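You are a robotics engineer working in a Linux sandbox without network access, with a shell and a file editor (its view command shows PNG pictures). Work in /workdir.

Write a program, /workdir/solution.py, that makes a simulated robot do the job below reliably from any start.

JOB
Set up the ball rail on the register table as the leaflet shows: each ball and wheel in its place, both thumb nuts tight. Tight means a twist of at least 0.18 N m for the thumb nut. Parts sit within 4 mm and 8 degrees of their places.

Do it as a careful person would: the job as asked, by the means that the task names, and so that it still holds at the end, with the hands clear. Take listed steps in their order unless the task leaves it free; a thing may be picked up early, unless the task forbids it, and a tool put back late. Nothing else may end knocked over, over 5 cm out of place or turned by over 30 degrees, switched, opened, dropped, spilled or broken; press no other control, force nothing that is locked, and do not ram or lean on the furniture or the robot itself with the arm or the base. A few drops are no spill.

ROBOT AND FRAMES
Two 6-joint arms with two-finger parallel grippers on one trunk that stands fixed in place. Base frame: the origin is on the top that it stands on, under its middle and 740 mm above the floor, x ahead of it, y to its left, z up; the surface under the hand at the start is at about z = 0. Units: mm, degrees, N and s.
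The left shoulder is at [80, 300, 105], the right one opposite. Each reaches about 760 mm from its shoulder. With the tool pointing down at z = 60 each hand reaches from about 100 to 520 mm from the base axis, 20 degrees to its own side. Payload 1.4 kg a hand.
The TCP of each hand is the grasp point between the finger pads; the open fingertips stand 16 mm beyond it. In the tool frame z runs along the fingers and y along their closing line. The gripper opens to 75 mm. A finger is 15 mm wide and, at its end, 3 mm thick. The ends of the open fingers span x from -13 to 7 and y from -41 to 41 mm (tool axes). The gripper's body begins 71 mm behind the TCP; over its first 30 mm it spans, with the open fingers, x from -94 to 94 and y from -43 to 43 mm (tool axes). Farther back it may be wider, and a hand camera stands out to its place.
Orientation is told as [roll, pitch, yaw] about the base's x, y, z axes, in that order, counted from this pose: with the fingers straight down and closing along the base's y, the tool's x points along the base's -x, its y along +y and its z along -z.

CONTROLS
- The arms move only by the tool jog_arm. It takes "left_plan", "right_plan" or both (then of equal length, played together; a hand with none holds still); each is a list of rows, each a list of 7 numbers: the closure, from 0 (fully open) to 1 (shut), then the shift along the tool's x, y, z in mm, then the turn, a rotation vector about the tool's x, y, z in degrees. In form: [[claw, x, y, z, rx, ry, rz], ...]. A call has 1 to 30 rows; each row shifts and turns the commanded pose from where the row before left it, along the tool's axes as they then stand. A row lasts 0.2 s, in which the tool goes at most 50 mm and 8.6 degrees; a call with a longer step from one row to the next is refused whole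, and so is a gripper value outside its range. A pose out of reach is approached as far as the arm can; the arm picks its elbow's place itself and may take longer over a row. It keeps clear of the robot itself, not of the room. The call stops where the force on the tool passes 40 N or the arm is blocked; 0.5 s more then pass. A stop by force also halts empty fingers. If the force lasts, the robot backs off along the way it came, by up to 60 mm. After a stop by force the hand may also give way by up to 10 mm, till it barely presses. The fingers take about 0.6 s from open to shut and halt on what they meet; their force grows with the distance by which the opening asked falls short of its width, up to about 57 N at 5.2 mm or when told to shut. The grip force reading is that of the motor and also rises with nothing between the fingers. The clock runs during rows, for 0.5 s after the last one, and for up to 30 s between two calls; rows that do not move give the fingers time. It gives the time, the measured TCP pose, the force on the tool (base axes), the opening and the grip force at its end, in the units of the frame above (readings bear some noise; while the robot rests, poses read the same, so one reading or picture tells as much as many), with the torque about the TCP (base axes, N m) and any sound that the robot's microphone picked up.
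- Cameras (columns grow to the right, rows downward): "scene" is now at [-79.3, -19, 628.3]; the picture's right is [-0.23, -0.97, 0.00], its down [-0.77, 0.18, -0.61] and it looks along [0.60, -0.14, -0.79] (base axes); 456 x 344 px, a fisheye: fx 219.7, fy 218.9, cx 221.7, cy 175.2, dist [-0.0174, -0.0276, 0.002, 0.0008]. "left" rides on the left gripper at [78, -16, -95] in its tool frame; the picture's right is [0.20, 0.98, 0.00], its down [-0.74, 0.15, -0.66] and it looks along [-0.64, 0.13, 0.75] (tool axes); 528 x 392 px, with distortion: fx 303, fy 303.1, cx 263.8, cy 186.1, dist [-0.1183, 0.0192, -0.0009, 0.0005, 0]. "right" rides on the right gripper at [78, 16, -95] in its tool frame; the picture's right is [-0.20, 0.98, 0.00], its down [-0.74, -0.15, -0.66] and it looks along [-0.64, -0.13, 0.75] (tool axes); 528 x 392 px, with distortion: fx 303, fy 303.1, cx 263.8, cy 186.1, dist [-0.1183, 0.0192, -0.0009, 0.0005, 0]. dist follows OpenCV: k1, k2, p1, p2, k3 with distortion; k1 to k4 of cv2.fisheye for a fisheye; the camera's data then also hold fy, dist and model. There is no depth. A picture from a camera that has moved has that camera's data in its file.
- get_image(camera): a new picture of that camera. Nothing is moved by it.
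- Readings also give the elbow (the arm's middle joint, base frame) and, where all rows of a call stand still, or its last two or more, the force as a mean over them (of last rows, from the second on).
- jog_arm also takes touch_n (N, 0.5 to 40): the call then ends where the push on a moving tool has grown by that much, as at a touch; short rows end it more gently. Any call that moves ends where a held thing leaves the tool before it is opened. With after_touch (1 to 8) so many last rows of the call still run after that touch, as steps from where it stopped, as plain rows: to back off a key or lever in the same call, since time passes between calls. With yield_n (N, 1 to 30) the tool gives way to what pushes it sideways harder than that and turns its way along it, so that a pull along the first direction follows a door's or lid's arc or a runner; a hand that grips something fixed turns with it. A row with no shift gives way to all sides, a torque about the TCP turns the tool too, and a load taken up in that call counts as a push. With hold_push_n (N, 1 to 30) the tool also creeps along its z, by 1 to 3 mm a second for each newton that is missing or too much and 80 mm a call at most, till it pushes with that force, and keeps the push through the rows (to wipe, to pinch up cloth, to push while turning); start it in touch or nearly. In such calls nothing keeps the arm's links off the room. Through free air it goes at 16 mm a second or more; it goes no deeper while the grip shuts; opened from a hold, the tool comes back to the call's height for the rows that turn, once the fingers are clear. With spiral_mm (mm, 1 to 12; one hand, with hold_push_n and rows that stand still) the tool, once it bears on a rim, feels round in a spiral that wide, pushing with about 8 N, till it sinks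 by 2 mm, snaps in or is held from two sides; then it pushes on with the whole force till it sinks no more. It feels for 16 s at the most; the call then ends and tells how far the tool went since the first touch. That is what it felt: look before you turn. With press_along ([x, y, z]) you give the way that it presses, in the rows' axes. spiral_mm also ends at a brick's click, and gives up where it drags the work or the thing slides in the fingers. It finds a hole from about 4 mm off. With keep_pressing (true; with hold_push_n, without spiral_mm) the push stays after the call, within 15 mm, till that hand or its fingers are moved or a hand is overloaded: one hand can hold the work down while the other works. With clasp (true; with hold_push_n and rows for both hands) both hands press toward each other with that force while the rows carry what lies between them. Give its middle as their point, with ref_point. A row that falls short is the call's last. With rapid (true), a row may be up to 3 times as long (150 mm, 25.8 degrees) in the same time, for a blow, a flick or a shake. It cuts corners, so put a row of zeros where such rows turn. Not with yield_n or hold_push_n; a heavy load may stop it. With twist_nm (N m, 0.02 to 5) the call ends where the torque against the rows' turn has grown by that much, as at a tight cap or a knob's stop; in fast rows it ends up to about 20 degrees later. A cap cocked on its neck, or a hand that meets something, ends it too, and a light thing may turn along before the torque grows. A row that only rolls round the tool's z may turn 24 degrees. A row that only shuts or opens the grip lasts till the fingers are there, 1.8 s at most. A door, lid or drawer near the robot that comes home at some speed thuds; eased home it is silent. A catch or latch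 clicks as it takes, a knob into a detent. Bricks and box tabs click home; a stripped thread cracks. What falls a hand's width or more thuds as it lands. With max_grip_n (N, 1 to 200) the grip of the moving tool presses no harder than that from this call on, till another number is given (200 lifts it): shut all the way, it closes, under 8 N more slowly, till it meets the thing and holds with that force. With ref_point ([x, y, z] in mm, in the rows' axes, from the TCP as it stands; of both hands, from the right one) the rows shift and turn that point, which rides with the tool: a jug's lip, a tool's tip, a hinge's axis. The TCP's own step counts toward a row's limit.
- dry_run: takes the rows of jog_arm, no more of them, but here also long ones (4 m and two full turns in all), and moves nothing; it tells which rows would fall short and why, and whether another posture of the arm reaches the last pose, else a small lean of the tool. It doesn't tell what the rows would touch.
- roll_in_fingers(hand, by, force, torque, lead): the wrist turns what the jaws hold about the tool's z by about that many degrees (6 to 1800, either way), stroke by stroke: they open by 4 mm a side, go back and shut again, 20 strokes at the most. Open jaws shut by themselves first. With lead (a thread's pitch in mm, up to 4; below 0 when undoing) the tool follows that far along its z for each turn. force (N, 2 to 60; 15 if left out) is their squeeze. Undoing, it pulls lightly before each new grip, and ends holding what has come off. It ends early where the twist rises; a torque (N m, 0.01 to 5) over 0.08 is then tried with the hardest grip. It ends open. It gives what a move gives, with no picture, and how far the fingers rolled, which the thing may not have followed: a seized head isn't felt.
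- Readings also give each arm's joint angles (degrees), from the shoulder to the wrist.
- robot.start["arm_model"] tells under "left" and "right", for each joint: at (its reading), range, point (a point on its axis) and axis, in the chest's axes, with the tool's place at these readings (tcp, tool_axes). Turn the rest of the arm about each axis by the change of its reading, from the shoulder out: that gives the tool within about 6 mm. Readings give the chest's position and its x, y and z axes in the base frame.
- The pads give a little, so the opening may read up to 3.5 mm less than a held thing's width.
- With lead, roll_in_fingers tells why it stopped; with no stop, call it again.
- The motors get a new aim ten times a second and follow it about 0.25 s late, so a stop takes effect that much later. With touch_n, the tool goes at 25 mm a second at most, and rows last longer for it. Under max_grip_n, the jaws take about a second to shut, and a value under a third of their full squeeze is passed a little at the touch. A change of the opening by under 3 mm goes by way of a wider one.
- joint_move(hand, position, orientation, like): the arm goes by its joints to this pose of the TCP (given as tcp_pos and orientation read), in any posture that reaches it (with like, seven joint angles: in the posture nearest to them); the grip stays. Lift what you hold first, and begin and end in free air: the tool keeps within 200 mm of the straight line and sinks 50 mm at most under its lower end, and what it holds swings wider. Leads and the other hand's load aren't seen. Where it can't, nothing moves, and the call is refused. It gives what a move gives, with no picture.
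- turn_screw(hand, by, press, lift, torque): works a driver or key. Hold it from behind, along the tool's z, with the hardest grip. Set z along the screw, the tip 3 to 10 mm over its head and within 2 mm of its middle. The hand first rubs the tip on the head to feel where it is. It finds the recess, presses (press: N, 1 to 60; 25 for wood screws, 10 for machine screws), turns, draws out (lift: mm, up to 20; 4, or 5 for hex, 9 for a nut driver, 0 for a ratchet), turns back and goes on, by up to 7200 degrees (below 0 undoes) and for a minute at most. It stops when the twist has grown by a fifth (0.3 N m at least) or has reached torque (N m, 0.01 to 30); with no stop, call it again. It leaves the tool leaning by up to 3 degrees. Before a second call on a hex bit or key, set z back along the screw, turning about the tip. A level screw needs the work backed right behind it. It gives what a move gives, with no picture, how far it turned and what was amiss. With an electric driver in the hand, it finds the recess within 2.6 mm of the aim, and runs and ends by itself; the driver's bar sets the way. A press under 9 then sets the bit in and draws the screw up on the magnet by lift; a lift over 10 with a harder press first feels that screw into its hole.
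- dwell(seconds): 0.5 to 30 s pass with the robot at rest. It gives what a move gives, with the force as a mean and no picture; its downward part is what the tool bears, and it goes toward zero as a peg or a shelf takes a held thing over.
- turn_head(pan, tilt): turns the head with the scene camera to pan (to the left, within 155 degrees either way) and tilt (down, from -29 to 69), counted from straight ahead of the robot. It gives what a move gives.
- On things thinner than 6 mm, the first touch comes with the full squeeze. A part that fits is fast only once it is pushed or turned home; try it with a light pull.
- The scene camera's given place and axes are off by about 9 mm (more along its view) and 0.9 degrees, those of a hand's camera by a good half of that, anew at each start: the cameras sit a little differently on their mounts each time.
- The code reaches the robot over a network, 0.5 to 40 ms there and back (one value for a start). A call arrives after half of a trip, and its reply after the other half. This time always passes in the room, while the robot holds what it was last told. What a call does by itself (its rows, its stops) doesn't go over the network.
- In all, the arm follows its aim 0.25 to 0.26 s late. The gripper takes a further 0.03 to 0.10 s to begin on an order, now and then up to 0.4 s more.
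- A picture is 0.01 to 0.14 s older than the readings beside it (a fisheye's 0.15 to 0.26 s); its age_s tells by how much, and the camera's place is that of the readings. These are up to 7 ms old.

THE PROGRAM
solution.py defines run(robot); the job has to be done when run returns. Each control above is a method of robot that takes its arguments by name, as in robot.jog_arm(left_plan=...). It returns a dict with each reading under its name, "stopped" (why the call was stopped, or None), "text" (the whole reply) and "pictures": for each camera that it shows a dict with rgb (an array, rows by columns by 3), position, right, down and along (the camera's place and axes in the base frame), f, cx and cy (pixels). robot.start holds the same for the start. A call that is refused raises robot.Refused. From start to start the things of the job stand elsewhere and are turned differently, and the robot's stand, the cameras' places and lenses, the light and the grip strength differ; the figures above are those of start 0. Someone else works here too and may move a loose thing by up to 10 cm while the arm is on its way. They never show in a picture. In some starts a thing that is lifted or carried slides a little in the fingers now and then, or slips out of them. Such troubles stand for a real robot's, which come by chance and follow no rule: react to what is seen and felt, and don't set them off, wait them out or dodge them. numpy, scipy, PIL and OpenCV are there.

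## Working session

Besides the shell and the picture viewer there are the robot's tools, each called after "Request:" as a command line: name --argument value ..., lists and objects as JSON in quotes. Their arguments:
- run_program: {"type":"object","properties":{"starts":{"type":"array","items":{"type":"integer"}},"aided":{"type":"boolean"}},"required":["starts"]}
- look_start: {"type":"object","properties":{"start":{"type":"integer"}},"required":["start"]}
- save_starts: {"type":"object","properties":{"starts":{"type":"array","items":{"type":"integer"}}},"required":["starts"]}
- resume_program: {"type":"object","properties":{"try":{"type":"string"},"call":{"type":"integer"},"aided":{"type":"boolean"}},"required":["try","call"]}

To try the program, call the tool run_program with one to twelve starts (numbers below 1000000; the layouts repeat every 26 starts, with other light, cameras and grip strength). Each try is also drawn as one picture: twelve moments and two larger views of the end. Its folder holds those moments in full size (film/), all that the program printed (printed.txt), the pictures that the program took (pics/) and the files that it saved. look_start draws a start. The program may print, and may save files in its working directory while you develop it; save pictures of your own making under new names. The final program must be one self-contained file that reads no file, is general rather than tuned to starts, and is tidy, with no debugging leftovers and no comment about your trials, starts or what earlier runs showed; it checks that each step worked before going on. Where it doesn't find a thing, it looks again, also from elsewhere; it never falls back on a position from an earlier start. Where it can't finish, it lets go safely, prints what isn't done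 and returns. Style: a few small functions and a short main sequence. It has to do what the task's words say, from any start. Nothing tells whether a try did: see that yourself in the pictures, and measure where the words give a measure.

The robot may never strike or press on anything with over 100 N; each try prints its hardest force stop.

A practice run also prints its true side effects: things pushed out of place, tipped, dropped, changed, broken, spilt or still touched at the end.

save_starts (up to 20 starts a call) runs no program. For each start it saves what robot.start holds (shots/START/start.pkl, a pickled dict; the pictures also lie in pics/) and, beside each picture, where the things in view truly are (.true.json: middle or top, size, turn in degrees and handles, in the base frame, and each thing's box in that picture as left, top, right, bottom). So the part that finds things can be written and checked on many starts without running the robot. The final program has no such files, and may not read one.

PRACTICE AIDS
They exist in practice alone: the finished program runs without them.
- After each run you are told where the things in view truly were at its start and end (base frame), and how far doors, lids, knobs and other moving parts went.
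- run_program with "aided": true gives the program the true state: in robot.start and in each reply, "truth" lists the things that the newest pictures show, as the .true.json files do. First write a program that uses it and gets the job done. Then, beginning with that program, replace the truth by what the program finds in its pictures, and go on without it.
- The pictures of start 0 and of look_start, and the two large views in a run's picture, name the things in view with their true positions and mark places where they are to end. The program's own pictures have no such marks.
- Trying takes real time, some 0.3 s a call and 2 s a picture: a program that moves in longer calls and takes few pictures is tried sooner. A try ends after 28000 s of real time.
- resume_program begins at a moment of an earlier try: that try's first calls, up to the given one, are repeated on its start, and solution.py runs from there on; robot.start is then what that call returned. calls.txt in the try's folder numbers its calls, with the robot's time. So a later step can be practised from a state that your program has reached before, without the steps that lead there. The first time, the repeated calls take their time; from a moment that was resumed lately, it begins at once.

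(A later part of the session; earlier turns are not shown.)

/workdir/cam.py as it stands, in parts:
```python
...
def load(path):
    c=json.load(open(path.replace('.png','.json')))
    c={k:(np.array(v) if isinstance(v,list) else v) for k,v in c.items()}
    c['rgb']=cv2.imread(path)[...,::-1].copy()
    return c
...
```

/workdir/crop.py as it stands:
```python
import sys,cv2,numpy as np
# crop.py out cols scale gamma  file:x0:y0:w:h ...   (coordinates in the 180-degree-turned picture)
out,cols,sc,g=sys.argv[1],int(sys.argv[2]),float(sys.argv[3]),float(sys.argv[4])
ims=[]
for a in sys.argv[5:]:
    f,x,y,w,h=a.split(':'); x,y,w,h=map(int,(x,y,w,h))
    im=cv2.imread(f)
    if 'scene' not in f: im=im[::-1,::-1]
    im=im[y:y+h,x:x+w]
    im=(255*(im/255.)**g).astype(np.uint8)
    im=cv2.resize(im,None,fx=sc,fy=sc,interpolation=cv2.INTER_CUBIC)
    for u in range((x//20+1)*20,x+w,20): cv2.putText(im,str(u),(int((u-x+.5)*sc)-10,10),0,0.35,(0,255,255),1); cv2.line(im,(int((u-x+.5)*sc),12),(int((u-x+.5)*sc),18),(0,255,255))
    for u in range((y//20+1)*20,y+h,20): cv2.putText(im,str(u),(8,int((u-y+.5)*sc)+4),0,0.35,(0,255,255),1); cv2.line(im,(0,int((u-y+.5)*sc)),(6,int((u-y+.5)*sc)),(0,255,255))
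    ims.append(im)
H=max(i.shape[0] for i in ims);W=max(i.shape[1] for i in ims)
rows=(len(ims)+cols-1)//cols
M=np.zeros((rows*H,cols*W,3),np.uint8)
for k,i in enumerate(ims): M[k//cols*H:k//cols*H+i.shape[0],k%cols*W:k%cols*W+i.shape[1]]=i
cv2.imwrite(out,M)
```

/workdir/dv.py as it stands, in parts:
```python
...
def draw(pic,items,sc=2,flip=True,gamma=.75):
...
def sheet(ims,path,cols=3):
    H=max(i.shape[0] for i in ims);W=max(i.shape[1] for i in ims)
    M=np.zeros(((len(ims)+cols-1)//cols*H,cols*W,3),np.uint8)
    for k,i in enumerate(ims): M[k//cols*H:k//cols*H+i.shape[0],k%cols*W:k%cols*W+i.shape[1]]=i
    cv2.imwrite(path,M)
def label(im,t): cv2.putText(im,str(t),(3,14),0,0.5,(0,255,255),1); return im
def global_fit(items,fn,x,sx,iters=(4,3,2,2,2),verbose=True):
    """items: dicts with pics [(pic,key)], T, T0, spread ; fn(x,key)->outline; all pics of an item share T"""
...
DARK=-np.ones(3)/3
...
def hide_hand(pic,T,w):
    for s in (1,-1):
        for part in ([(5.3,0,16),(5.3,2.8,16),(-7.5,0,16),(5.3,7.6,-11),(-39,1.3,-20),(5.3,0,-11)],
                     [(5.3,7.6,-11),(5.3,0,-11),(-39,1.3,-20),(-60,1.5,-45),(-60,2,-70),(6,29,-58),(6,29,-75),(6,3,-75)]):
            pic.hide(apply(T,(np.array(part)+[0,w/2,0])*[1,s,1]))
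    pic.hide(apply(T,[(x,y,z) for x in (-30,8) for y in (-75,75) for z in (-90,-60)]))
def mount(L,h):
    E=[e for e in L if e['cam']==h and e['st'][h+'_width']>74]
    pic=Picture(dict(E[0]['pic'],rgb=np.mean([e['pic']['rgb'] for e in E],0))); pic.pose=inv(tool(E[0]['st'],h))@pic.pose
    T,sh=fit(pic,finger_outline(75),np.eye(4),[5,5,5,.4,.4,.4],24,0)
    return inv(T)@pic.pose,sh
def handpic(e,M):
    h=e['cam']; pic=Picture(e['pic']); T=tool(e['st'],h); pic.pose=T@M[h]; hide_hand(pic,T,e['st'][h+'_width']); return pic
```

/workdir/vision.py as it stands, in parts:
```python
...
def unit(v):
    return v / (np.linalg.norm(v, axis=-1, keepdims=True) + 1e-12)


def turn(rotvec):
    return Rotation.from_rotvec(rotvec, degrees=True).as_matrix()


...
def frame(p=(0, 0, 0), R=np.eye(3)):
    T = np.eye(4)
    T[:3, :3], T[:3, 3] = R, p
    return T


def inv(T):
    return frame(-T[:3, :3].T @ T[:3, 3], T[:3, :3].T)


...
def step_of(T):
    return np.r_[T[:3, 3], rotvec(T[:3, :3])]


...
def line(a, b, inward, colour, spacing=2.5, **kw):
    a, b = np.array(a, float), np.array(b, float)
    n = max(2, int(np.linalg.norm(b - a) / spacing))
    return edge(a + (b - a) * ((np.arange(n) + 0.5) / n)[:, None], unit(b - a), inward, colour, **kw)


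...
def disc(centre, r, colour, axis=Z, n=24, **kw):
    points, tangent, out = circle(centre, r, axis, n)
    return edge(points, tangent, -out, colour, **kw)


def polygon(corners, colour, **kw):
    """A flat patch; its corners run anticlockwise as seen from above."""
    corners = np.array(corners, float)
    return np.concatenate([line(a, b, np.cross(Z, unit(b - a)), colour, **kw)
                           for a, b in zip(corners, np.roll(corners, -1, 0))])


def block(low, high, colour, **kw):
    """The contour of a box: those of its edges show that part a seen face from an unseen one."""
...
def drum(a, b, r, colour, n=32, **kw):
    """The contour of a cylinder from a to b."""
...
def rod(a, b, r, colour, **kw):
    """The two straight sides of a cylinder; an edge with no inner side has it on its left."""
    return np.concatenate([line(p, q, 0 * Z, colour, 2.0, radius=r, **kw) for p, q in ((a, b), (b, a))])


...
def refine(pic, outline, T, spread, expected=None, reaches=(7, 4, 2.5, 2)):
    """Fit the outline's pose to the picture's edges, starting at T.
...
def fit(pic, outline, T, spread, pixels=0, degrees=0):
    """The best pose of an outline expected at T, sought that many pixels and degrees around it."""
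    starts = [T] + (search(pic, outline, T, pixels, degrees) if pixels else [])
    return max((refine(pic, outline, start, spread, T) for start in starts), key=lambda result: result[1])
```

View /workdir/v/m.png

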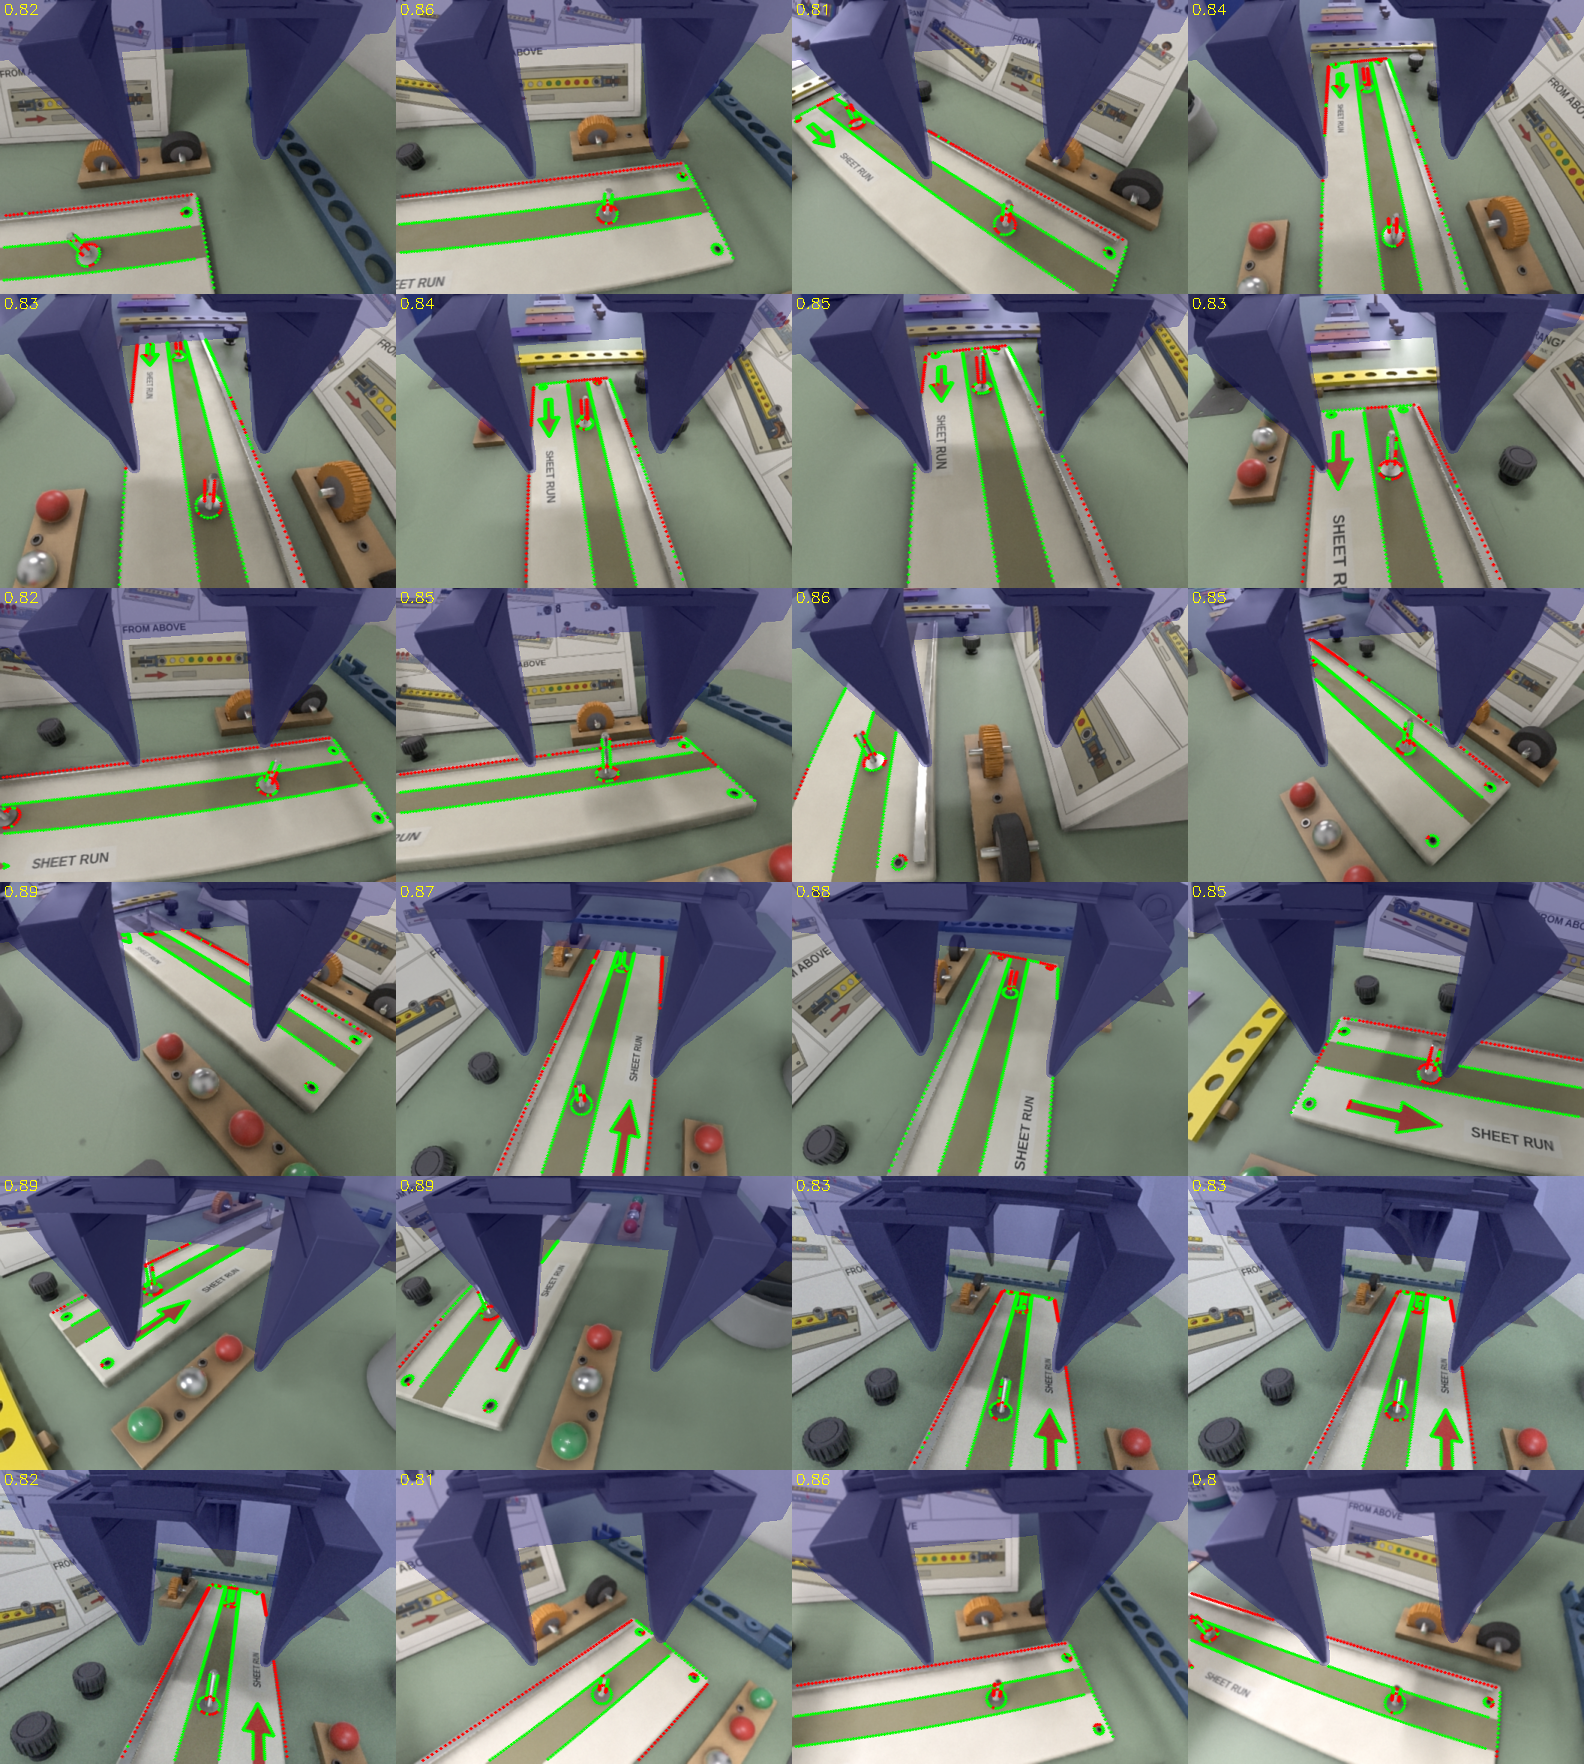

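```bash
cd /workdir && P=runs/004_start0/pics; Q=runs/005_start1/pics; python3 crop.py v/m.png 3 5 0.7 $P/053_right.png:400:215:100:100 $P/063_right.png:280:280:100:100 $P/063_right.png:350:210:100:100 $P/060_right.png:110:290:100:100 $P/094_left.png:125:240:100:100 $P/094_left.png:180:160:100:100 $P/097_left.png:50:140:100:100 $Q/044_left.png:150:270:100:100 $Q/044_left.png:310:230:100:100
```

```text
(no output)
```

View /workdir/v/m.png

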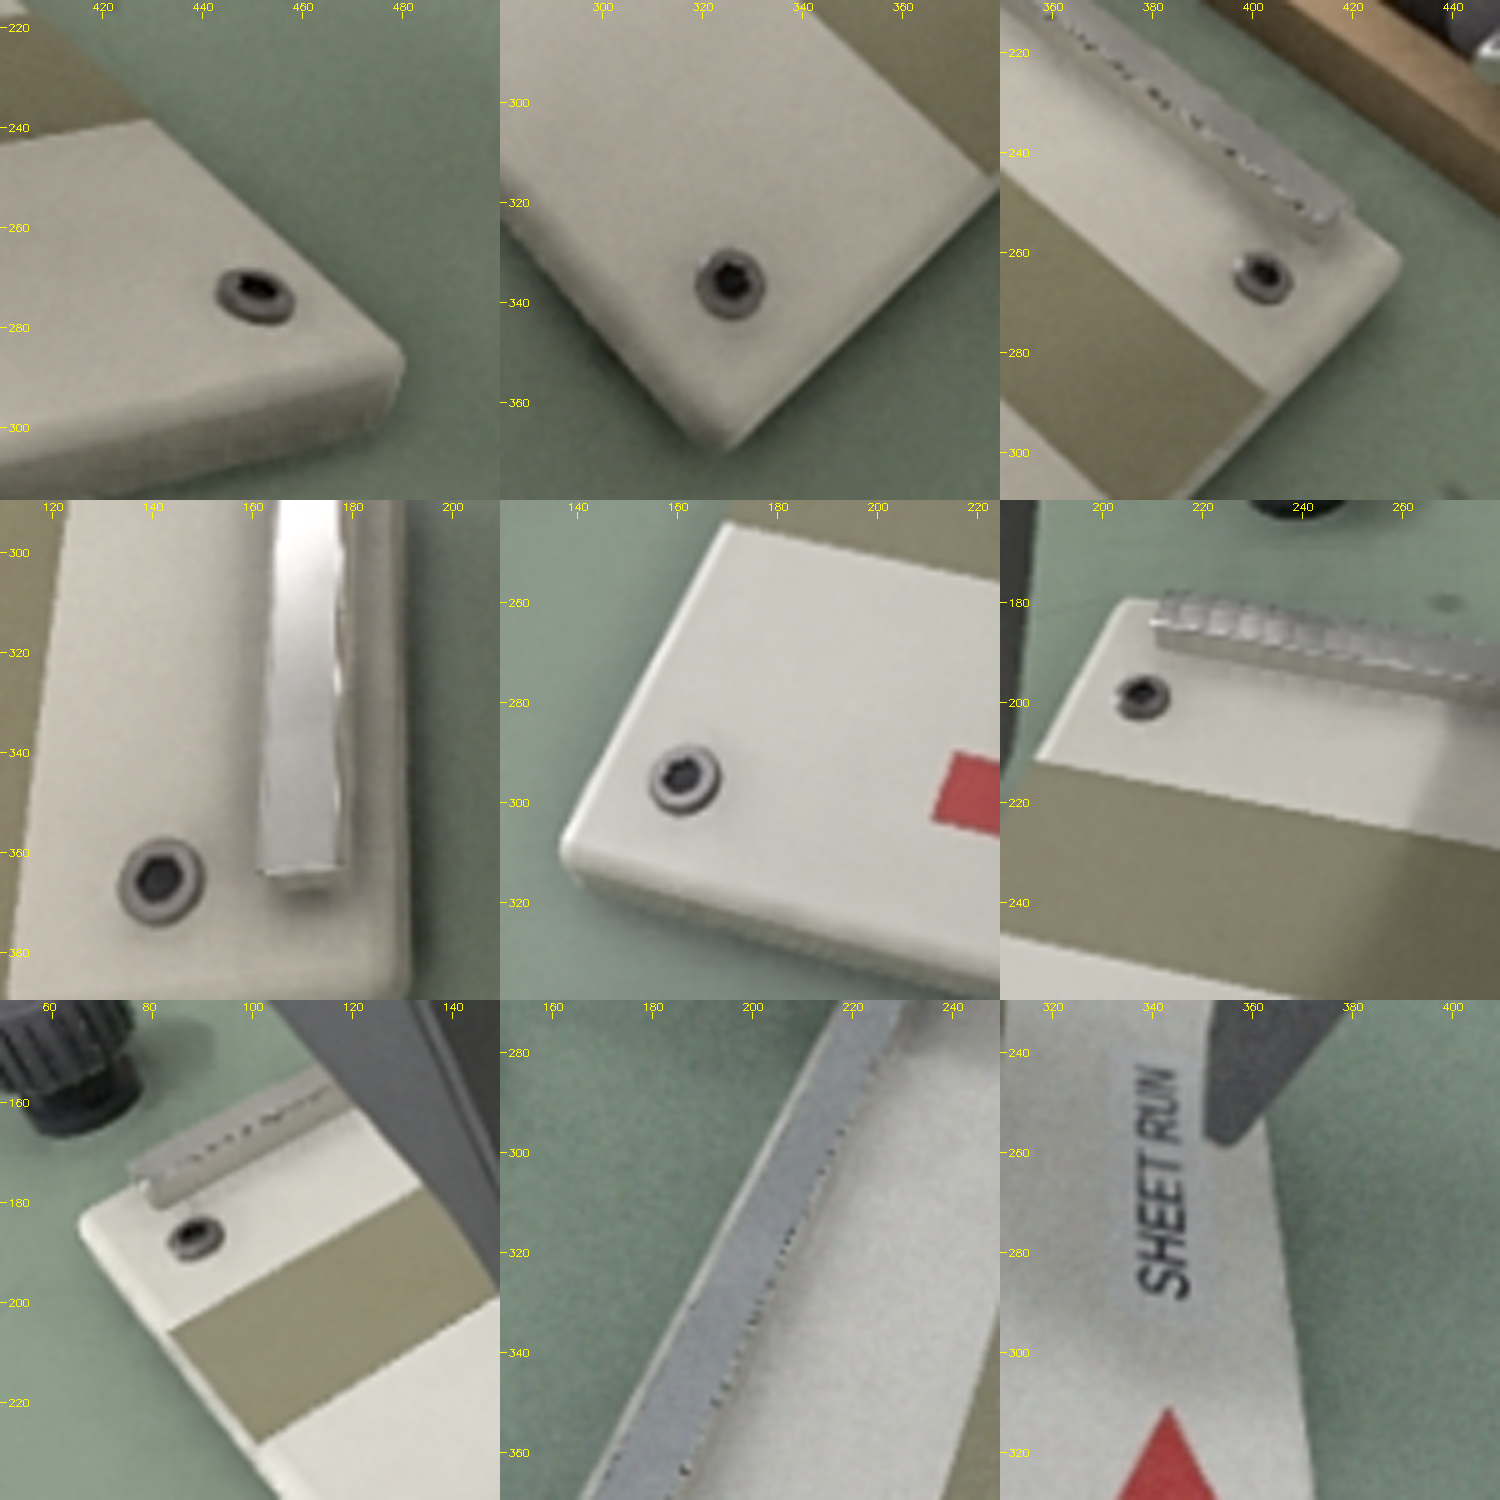

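```bash
cd /workdir && sed -i 's/for x in (-30,8) for y in (-75,75) for z in (-90,-60)/for x in (-12,8) for y in (-75,75) for z in (-90,-66)/' dv.py && cat > tab2.py <<'EOF'
from dv import *
RED=np.array([1,-.7,-.3]); STEEL=np.array([-.5,-.5,1])*2; LIGHT=-DARK; PALE=np.array([1.5,-1.2,0])
names='sw,sl,ax,a0,a1,a2,aw,ah,bx0,bx1,by,br,bz,wr,wz,x0,x1,yl,sr,sx,gx,gz,zb,hx0,hx1,hz,l0,l1,r0,r1,wx0,wx1,wy0,wy1,whz'.split(',')
def table(x,key=None):
    z=14; sw,sl,ax,a0,a1,a2,aw,ah,bx0,bx1,by,br,bz,wr,wz,x0,x1,yl,sr,sx,gx,gz,zb,hx0,hx1,hz,l0,l1,r0,r1,wx0,wx1,wy0,wy1,whz=x
    parts=[line((sx+s*sw,-200,z),(sx+s*sw,200,z),-s*X,DARK) for s in (1,-1)]
    parts+=[polygon([(ax,a2,z),(ax+ah,a1,z),(ax+aw,a1,z),(ax+aw,a0,z),(ax-aw,a0,z),(ax-aw,a1,z),(ax-ah,a1,z)],RED,spacing=1.5)]
    for bx in (bx0,bx1):
        for s in (1,-1): parts.append(drum((bx,s*by,z),(bx,s*by,bz),br,DARK,n=14)[:28])
    for s in (1,-1):
        parts.append(drum((0,s*114,z),(0,s*114,wz),wr,STEEL,n=24,weight=.3)[:48])
        parts.append(rod((0,s*114,20),(0,s*114,48),sr,STEEL,weight=.2))
    c=[(x0,-yl),(x1,-yl),(x1,yl),(x0,yl)]; m=unit(np.array([1,0,.5]))
    for a,b in zip(c,c[1:]+c[:1]):
        a,b=np.array([*a,0.]),np.array([*b,0.]); inw=np.cross(Z,unit(b-a)); back=inw[0]<-.5
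        parts.append(line(a+(14-sl)*Z+sl*inw,b+(14-sl)*Z+sl*inw,inw-Z,PALE,4,radius=sl,faces=(m if back else Z,-inw),weight=.5))
        parts.append(line(a+(sl+zb)*Z+sl*inw,b+(sl+zb)*Z+sl*inw,inw+Z,PALE,4,radius=sl,faces=(-Z,-inw),weight=.2))
    parts.append(line((gx,-195,gz),(gx,195,gz),-X-Z,PALE,4,faces=(Z,m),weight=.3))
    if key!='bare':
        parts+=[block((hx0,l0,0),(hx1,l1,hz),PALE,weight=.5),block((hx0,r0,0),(hx1,r1,hz),PALE,weight=.5),block((wx0,wy0,0),(wx1,wy1,whz),PALE,weight=.5)]
    return np.concatenate(parts)
x=[14,3,-41,169,131,100,4,12,-48,28,198,4.3,15.5,9,15.5,-62,48,210,3,0,44,20,0,-124,-92,9,107,223,-246,-88,78,118,-231,-91,16]
if __name__=='__main__':
    old=pickle.load(open('tab_items.pkl','rb')); items=[]; Ms={}
    for run in ('004_start0','005_start1'):
        L=pickle.load(open(f'runs/{run}/log.pkl','rb')); Ms[run]={h:mount(L,h)[0] for h in ('left','right')}
    for it in old:
        pic=handpic(it['e'],Ms[it['run']]); it['pics']=[(pic,0)]
        it['T'],it['sh']=fit(pic,table(x),it['T0'],[30,30,30,3,3,3],50,6); items.append(it)
    x=global_fit(items,table,x,[3]*len(x),(5,5,4,4,3,3,3,2,2,2),False)
    print({n:round(float(v),2) for n,v in zip(names,x)})
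    for it in items: print(it['e']['cam'],step_of(inv(it['T0'])@it['T']))
    sheet([label(draw(i['pics'][0][0],[(table(x),i['T'])],1),round(i['sh'],2)) for i in items[1:30:3]][:9],'v/m.png',3)
    pickle.dump((items,x,Ms),open('tab_items2.pkl','wb'))
EOF
time python3 tab2.py
```

```text
sd [0.01 0.15 0.05 0.14 0.1  0.13 0.02 0.05 0.07 0.07 0.12 0.03 0.08 0.05 0.14 0.07 0.08 0.14 0.05 0.04 0.13 0.14 0.15 0.13 0.1  0.14 0.17 0.48 0.24 0.15 0.12 0.17 0.18 0.09 0.15]
{'sw': 13.77, 'sl': 3.29, 'ax': -40.52, 'a0': 168.52, 'a1': 130.16, 'a2': 99.16, 'aw': 4.09, 'ah': 11.82, 'bx0': -47.45, 'bx1': 27.56, 'by': 196.53, 'br': 3.91, 'bz': 14.86, 'wr': 8.57, 'wz': 17.22, 'x0': -59.31, 'x1': 49.25, 'yl': 208.64, 'sr': 2.97, 'sx': -0.07, 'gx': 45.28, 'gz': 19.23, 'zb': 1.83, 'hx0': -122.35, 'hx1': -90.83, 'hz': 10.79, 'l0': 106.41, 'l1': 219.35, 'r0': -245.55, 'r1': -86.55, 'wx0': 80.03, 'wx1': 117.03, 'wy0': -229.04, 'wy1': -89.34, 'whz': 12.62}
right [ 7.77 -3.44 -8.59 -0.04 -6.62 -2.2 ]
right [ 1.51 -8.77 -1.76 -0.59  2.13 -2.56]
right [ -0.02 -10.22  -1.89  -1.28   1.7   -2.19]
right [ 2.67 -9.85 -2.47 -1.67 -2.58 -2.46]
right [  2.98 -11.75  -3.62  -1.73   1.06  -2.58]
right [ -1.93 -13.92   2.31  -2.01   1.47  -2.43]
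right [  0.43 -13.22   1.08  -1.91   1.53  -2.6 ]
right [ -4.24 -12.45   4.82  -1.95   1.85  -2.45]
right [ 0.91 -9.76 -0.92 -0.81  1.87 -2.54]
right [  4.11 -10.56  -5.61  -0.31   1.6   -1.9 ]
right [ 2.51 -5.3  -0.68 -1.16  2.69 -2.41]
right [  1.22 -14.    -7.13  -1.2    1.72  -2.14]
right [  5.23 -16.56  -9.23  -1.52   1.13  -2.21]
left [-0.82  4.61  0.03  1.16 -0.62 -1.84]
left [ 1.59  3.68  2.57  1.   -0.51 -1.74]
left [-2.82  4.16 -2.24  0.53 -0.07 -1.78]
left [-1.43  0.04 -3.17  0.74 -0.77 -2.01]
left [-2.85  1.12  0.07  0.92  0.26 -1.73]
left [ -3.22 -11.03  12.96  -3.14  -1.13  -0.43]
left [ -3.19 -11.02  13.11  -3.16  -1.23  -0.41]
left [ -3.42 -11.    13.06  -3.13  -1.16  -0.51]
right [ 5.79  8.16  5.22  1.53 -2.3  -1.1 ]
right [ 3.57  9.06  3.33  1.63 -2.76 -0.57]
right [ 2.32  9.73  2.65  1.64 -2.48 -0.65]
right [ 1.42 -5.93  3.69  1.16 -6.3  -0.52]
right [ 1.21 11.17  5.29  1.5  -2.15 -0.7 ]
right [-0.1  12.77  2.98  1.48  2.9  -0.57]
right [ 2.88 10.89  8.02  1.97 -2.38 -0.71]
right [ 2.71 10.9   5.07  1.51 -2.12 -1.37]
right [ 3.91  8.51  2.79  1.64 -2.46 -1.02]
right [-5.81 14.6   2.8   2.12 -1.95 -0.73]
right [-5.38 14.51  2.81  2.23 -1.95 -0.77]
real	0m12.823s
user	0m16.784s
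sys	0m0.309s
```

View /workdir/v/m.png

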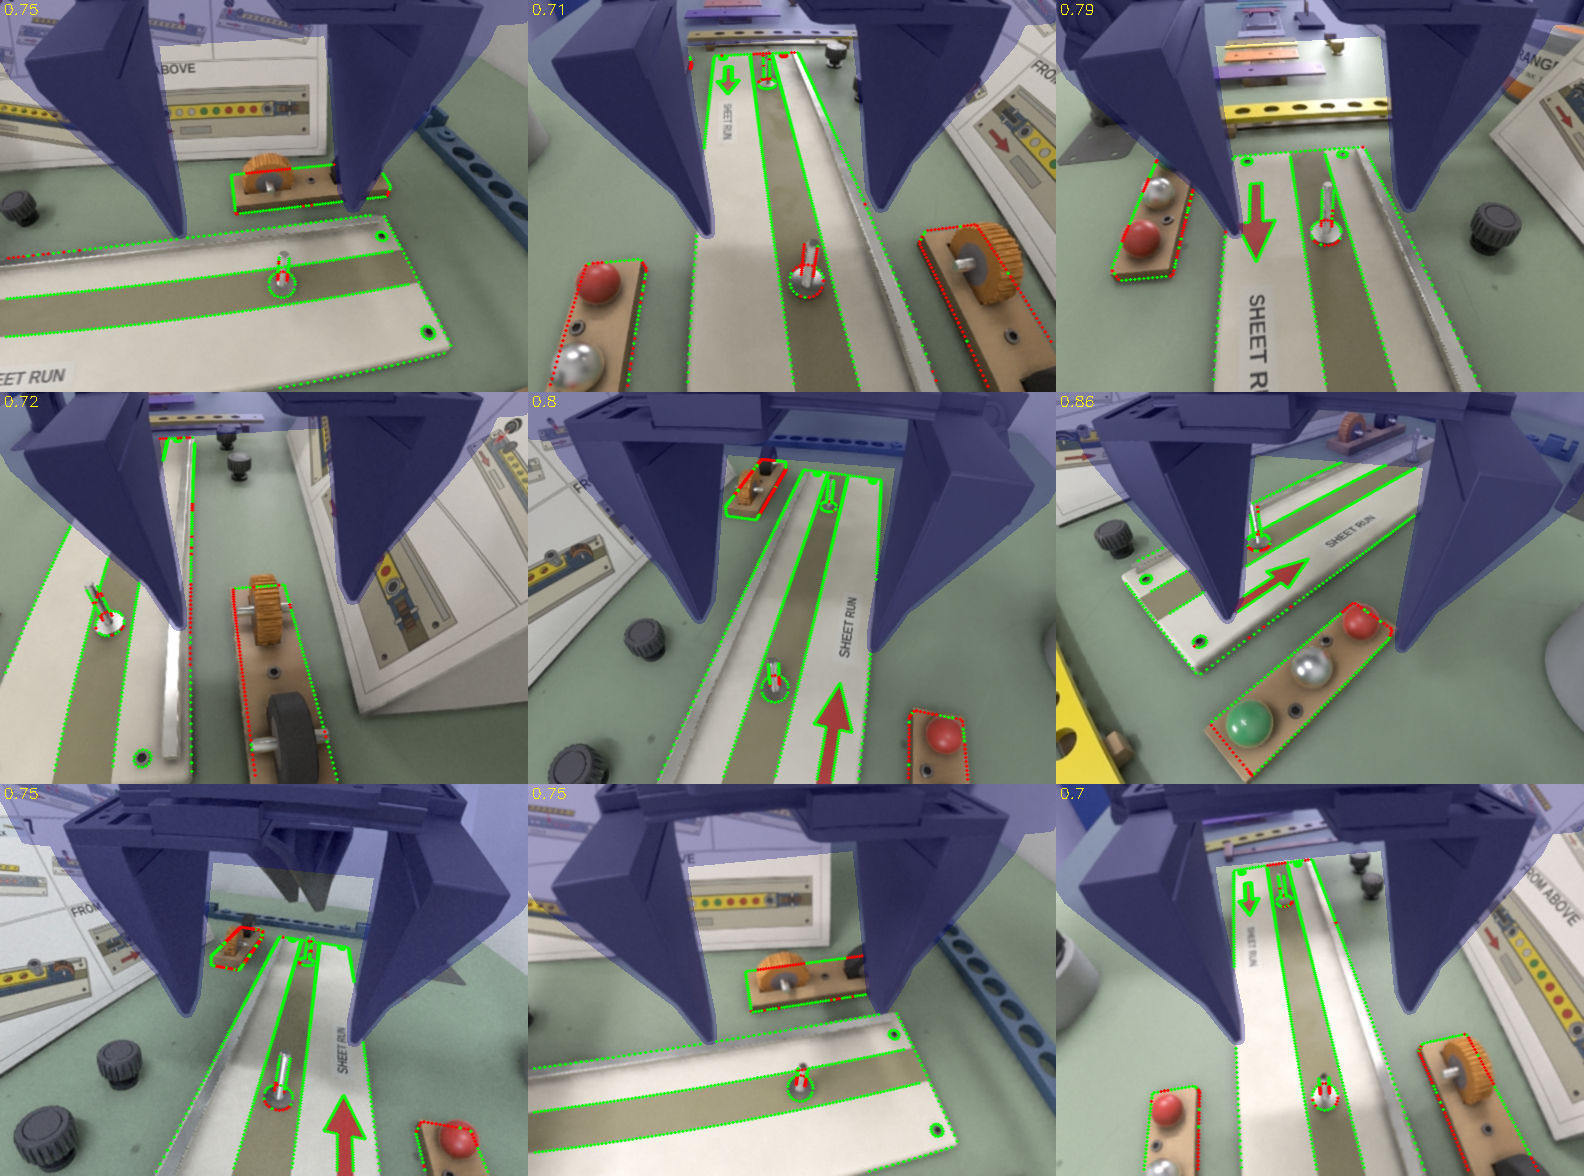

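```bash
cd /workdir && cat >> dv.py <<'EOF'
def ball_outline(c,eye,colour,r=11,n=28,**kw):
    d=np.linalg.norm(eye-c); ax=(eye-c)/d
    return disc(c+ax*r*r/d,r*np.sqrt(1-(r/d)**2),colour,ax,n,**kw)
EOF
cat > tab3.py <<'EOF'
from dv import *
RED=np.array([1,-.7,-.3]); STEEL=np.array([-.5,-.5,1])*2; LIGHT=-DARK; PALE=np.array([1.5,-1.2,0])
P=dict(z=14,sy=114.5,sw=13.85,sl=3,ax=-40.8,a0=169.6,a1=131,a2=99.8,aw=4.1,ah=11.9,bx0=-47.8,bx1=27.7,by=197.8,br=3.9,bz=1,wr=8.7,wz=2,x0=-59.8,x1=49.7,yl=210,sr=3,sx=0,gx=45.6,gz=5.5,zb=1.5,
 hx0=-124,hx1=-92,hz=9,l0=107,l1=223,r0=-246,r1=-88,wx0=78,wx1=118,wy0=-231,wy1=-91,whz=15,ox=0,oy=0,rr=11,rg=11)
names=list(P)
def table(x,key=None):
    globals().update(zip(names,x))
    parts=[line((sx+s*sw,-200,z),(sx+s*sw,200,z),-s*X,DARK) for s in (1,-1)]
    parts+=[polygon([(ax,a2,z),(ax+ah,a1,z),(ax+aw,a1,z),(ax+aw,a0,z),(ax-aw,a0,z),(ax-aw,a1,z),(ax-ah,a1,z)],RED,spacing=1.5)]
    for bx in (bx0,bx1):
        for s in (1,-1): parts.append(drum((bx,s*by,z),(bx,s*by,z+bz),br,DARK,n=14)[:28])
    for s in (1,-1):
        parts.append(drum((0,s*sy,z),(0,s*sy,z+wz),wr,STEEL,n=24,weight=.3)[:48])
        parts.append(rod((0,s*sy,20),(0,s*sy,48),sr,STEEL,weight=.2))
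    c=[(x0,-yl),(x1,-yl),(x1,yl),(x0,yl)]; m=unit(np.array([1,0,.5]))
    for a,b in zip(c,c[1:]+c[:1]):
        a,b=np.array([*a,0.]),np.array([*b,0.]); inw=np.cross(Z,unit(b-a)); back=inw[0]<-.5
        parts.append(line(a+(z-sl)*Z+sl*inw,b+(z-sl)*Z+sl*inw,inw-Z,PALE,4.03,radius=sl,faces=(m if back else Z,-inw),weight=.5))
        parts.append(line(a+(sl+zb)*Z+sl*inw,b+(sl+zb)*Z+sl*inw,inw+Z,PALE,4.03,radius=sl,faces=(-Z,-inw),weight=.2))
    parts.append(line((gx,-195,z+gz),(gx,195,z+gz),-X-Z,PALE,4,faces=(Z,m),weight=.3))
    if key is not None:
        parts+=[block((hx0,l0,0),(hx1,l1,hz),PALE,weight=.5,spacing=2.513),block((hx0,r0,0),(hx1,r1,hz),PALE,weight=.5,spacing=2.513),block((wx0,wy0,0),(wx1,wy1,whz),PALE,weight=.5,spacing=2.513)]
        for y,col,r in ((167,-1,rg),(83,1,rr),(-144,1,rr),(-228,1,rr),(-270,-1,rg)):
            parts.append(ball_outline(np.array([-108+ox,y+40+oy,16]),np.array(key),col*np.array([1,-1,0]),r,weight=2))
    return np.concatenate(parts)
x=list(P.values())
if __name__=='__main__':
    items,_,Ms=pickle.load(open('tab_items2.pkl','rb'))
    for rep in range(2):
        for it in items:
            pic=it['pics'][0][0]; key=tuple((inv(it['T'])@pic.pose)[:3,3]); o=table(x,key)
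            it['T'],it['sh']=max((refine(pic,o,it['T']@frame((0,0,14))@frame(R=turn([0,a,0]))@frame((0,0,-14)),[30,30,30,3,3,3],it['T0'],(7,5,4,2.5,2)) for a in (-9,-6,-3,0,3,6,9)),key=lambda r:r[1])
            it['pics']=[(pic,tuple((inv(it['T'])@pic.pose)[:3,3]))]
        x=global_fit(items,table,x,[3]*len(x),(4,3,3,2,2,2),False)
        print({n:round(float(v),2) for n,v in zip(names,x)})
    for it in items: print(it['e']['cam'],step_of(inv(it['T0'])@it['T']),round(it['sh'],2))
    pickle.dump((items,x,Ms),open('tab_items3.pkl','wb'))
EOF
time python3 tab3.py
```

```text
sd [0.05 0.06 0.01 0.12 0.04 0.09 0.06 0.11 0.02 0.04 0.06 0.06 0.05 0.03 0.07 0.05 0.13 0.05 0.06 0.07 0.04 0.04 0.11 0.13 0.12 0.07 0.07 0.08 0.13 0.64 0.14 0.1  0.09 0.12 0.09 0.08 0.12 0.06 0.04
 0.01 0.02]
{'z': 11.98, 'sy': 114.93, 'sw': 13.93, 'sl': 2.63, 'ax': -40.95, 'a0': 169.96, 'a1': 131.48, 'a2': 100.23, 'aw': 4.13, 'ah': 11.93, 'bx0': -47.91, 'bx1': 27.86, 'by': 198.04, 'br': 3.91, 'bz': 1.0, 'wr': 8.68, 'wz': 3.38, 'x0': -59.78, 'x1': 49.77, 'yl': 210.0, 'sr': 3.01, 'sx': -0.03, 'gx': 45.78, 'gz': 5.37, 'zb': 0.06, 'hx0': -124.47, 'hx1': -91.53, 'hz': 8.62, 'l0': 106.26, 'l1': 222.12, 'r0': -247.67, 'r1': -86.55, 'wx0': 78.4, 'wx1': 117.79, 'wy0': -230.13, 'wy1': -90.0, 'whz': 11.29, 'ox': 0.21, 'oy': 0.04, 'rr': 10.59, 'rg': 10.4}
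sd [0.05 0.06 0.01 0.12 0.04 0.09 0.06 0.11 0.02 0.04 0.06 0.06 0.05 0.03 0.07 0.05 0.13 0.05 0.06 0.07 0.04 0.04 0.11 0.13 0.12 0.07 0.07 0.08 0.11 0.35 0.14 0.1  0.09 0.12 0.09 0.08 0.12 0.06 0.04
 0.01 0.02]
{'z': 11.87, 'sy': 114.92, 'sw': 13.93, 'sl': 2.71, 'ax': -40.95, 'a0': 169.94, 'a1': 131.47, 'a2': 100.22, 'aw': 4.13, 'ah': 11.93, 'bx0': -47.9, 'bx1': 27.82, 'by': 198.03, 'br': 3.91, 'bz': 0.96, 'wr': 8.69, 'wz': 3.35, 'x0': -59.81, 'x1': 49.74, 'yl': 209.98, 'sr': 3.01, 'sx': -0.06, 'gx': 45.79, 'gz': 5.29, 'zb': -0.03, 'hx0': -124.59, 'hx1': -91.14, 'hz': 8.21, 'l0': 105.59, 'l1': 222.23, 'r0': -247.74, 'r1': -86.28, 'wx0': 78.78, 'wx1': 117.85, 'wy0': -230.19, 'wy1': -89.89, 'whz': 10.98, 'ox': 0.24, 'oy': 0.03, 'rr': 10.58, 'rg': 10.38}
right [ 3.54 -1.51  0.03 -0.08  2.51 -2.27] 0.83
right [ 2.51 -8.2  -1.6  -0.71  2.24 -2.62] 0.89
right [ 0.67 -9.2  -1.31 -1.3   1.85 -2.2 ] 0.85
right [  1.85 -12.93  -2.42  -1.65   1.92  -2.57] 0.88
right [  3.1  -11.52  -3.04  -1.64   1.9   -2.6 ] 0.86
right [ -1.66 -13.17   2.42  -1.91   1.63  -2.42] 0.95
right [  0.77 -12.19   1.76  -1.87   1.52  -2.59] 0.94
right [ -3.84 -12.11   5.07  -1.74   1.57  -2.42] 0.9
right [ 1.85 -9.46 -0.55 -0.9   2.01 -2.59] 0.89
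right [ 5.51 -9.63 -4.53 -0.43  1.72 -2.06] 0.86
right [ 1.95 -3.36 -0.08 -1.14  2.45 -2.41] 0.88
right [  2.07 -12.67  -6.38  -1.62   2.29  -2.42] 0.83
right [  5.44 -15.21  -7.39  -1.81   1.88  -2.51] 0.82
left [-0.65  2.73  0.05  1.16 -0.18 -1.83] 0.9
left [ 1.82  2.3   2.72  0.94 -0.3  -1.74] 0.9
left [-2.01  2.99 -1.55  0.72  0.41 -1.66] 0.94
left [-1.82 -0.94 -0.9   0.87  0.07 -1.88] 0.9
left [-0.73 -1.23 -0.12  0.86 -0.2  -1.75] 0.94
left [ -3.22 -13.71  13.56  -3.17  -1.09  -0.42] 0.9
left [ -3.2  -13.64  13.66  -3.18  -1.11  -0.41] 0.9
left [ -3.42 -13.66  13.62  -3.14  -1.09  -0.5 ] 0.89
right [ 6.57  7.35  4.63  1.6  -2.63 -1.07] 0.84
right [ 4.33  9.64  3.32  1.5  -2.67 -0.62] 0.88
right [ 2.96 10.59  2.85  1.54 -2.43 -0.68] 0.85
right [ 1.51 11.75  4.29  1.79 -2.52 -0.57] 0.83
right [ 1.35 12.32  5.46  1.7  -2.45 -0.69] 0.86
right [ 1.22 12.65  6.88  1.94 -2.52 -0.71] 0.82
right [ 2.36 11.85  8.18  1.97 -2.75 -0.72] 0.8
right [ 2.87 12.09  5.22  1.68 -2.42 -1.37] 0.85
right [ 4.58  9.4   3.01  1.54 -2.42 -1.05] 0.86
right [-5.74 15.18  3.24  2.26 -2.08 -0.74] 0.92
right [-5.32 15.07  3.26  2.37 -2.08 -0.78] 0.93
real	1m55.489s
user	2m27.205s
sys	0m4.027s
```

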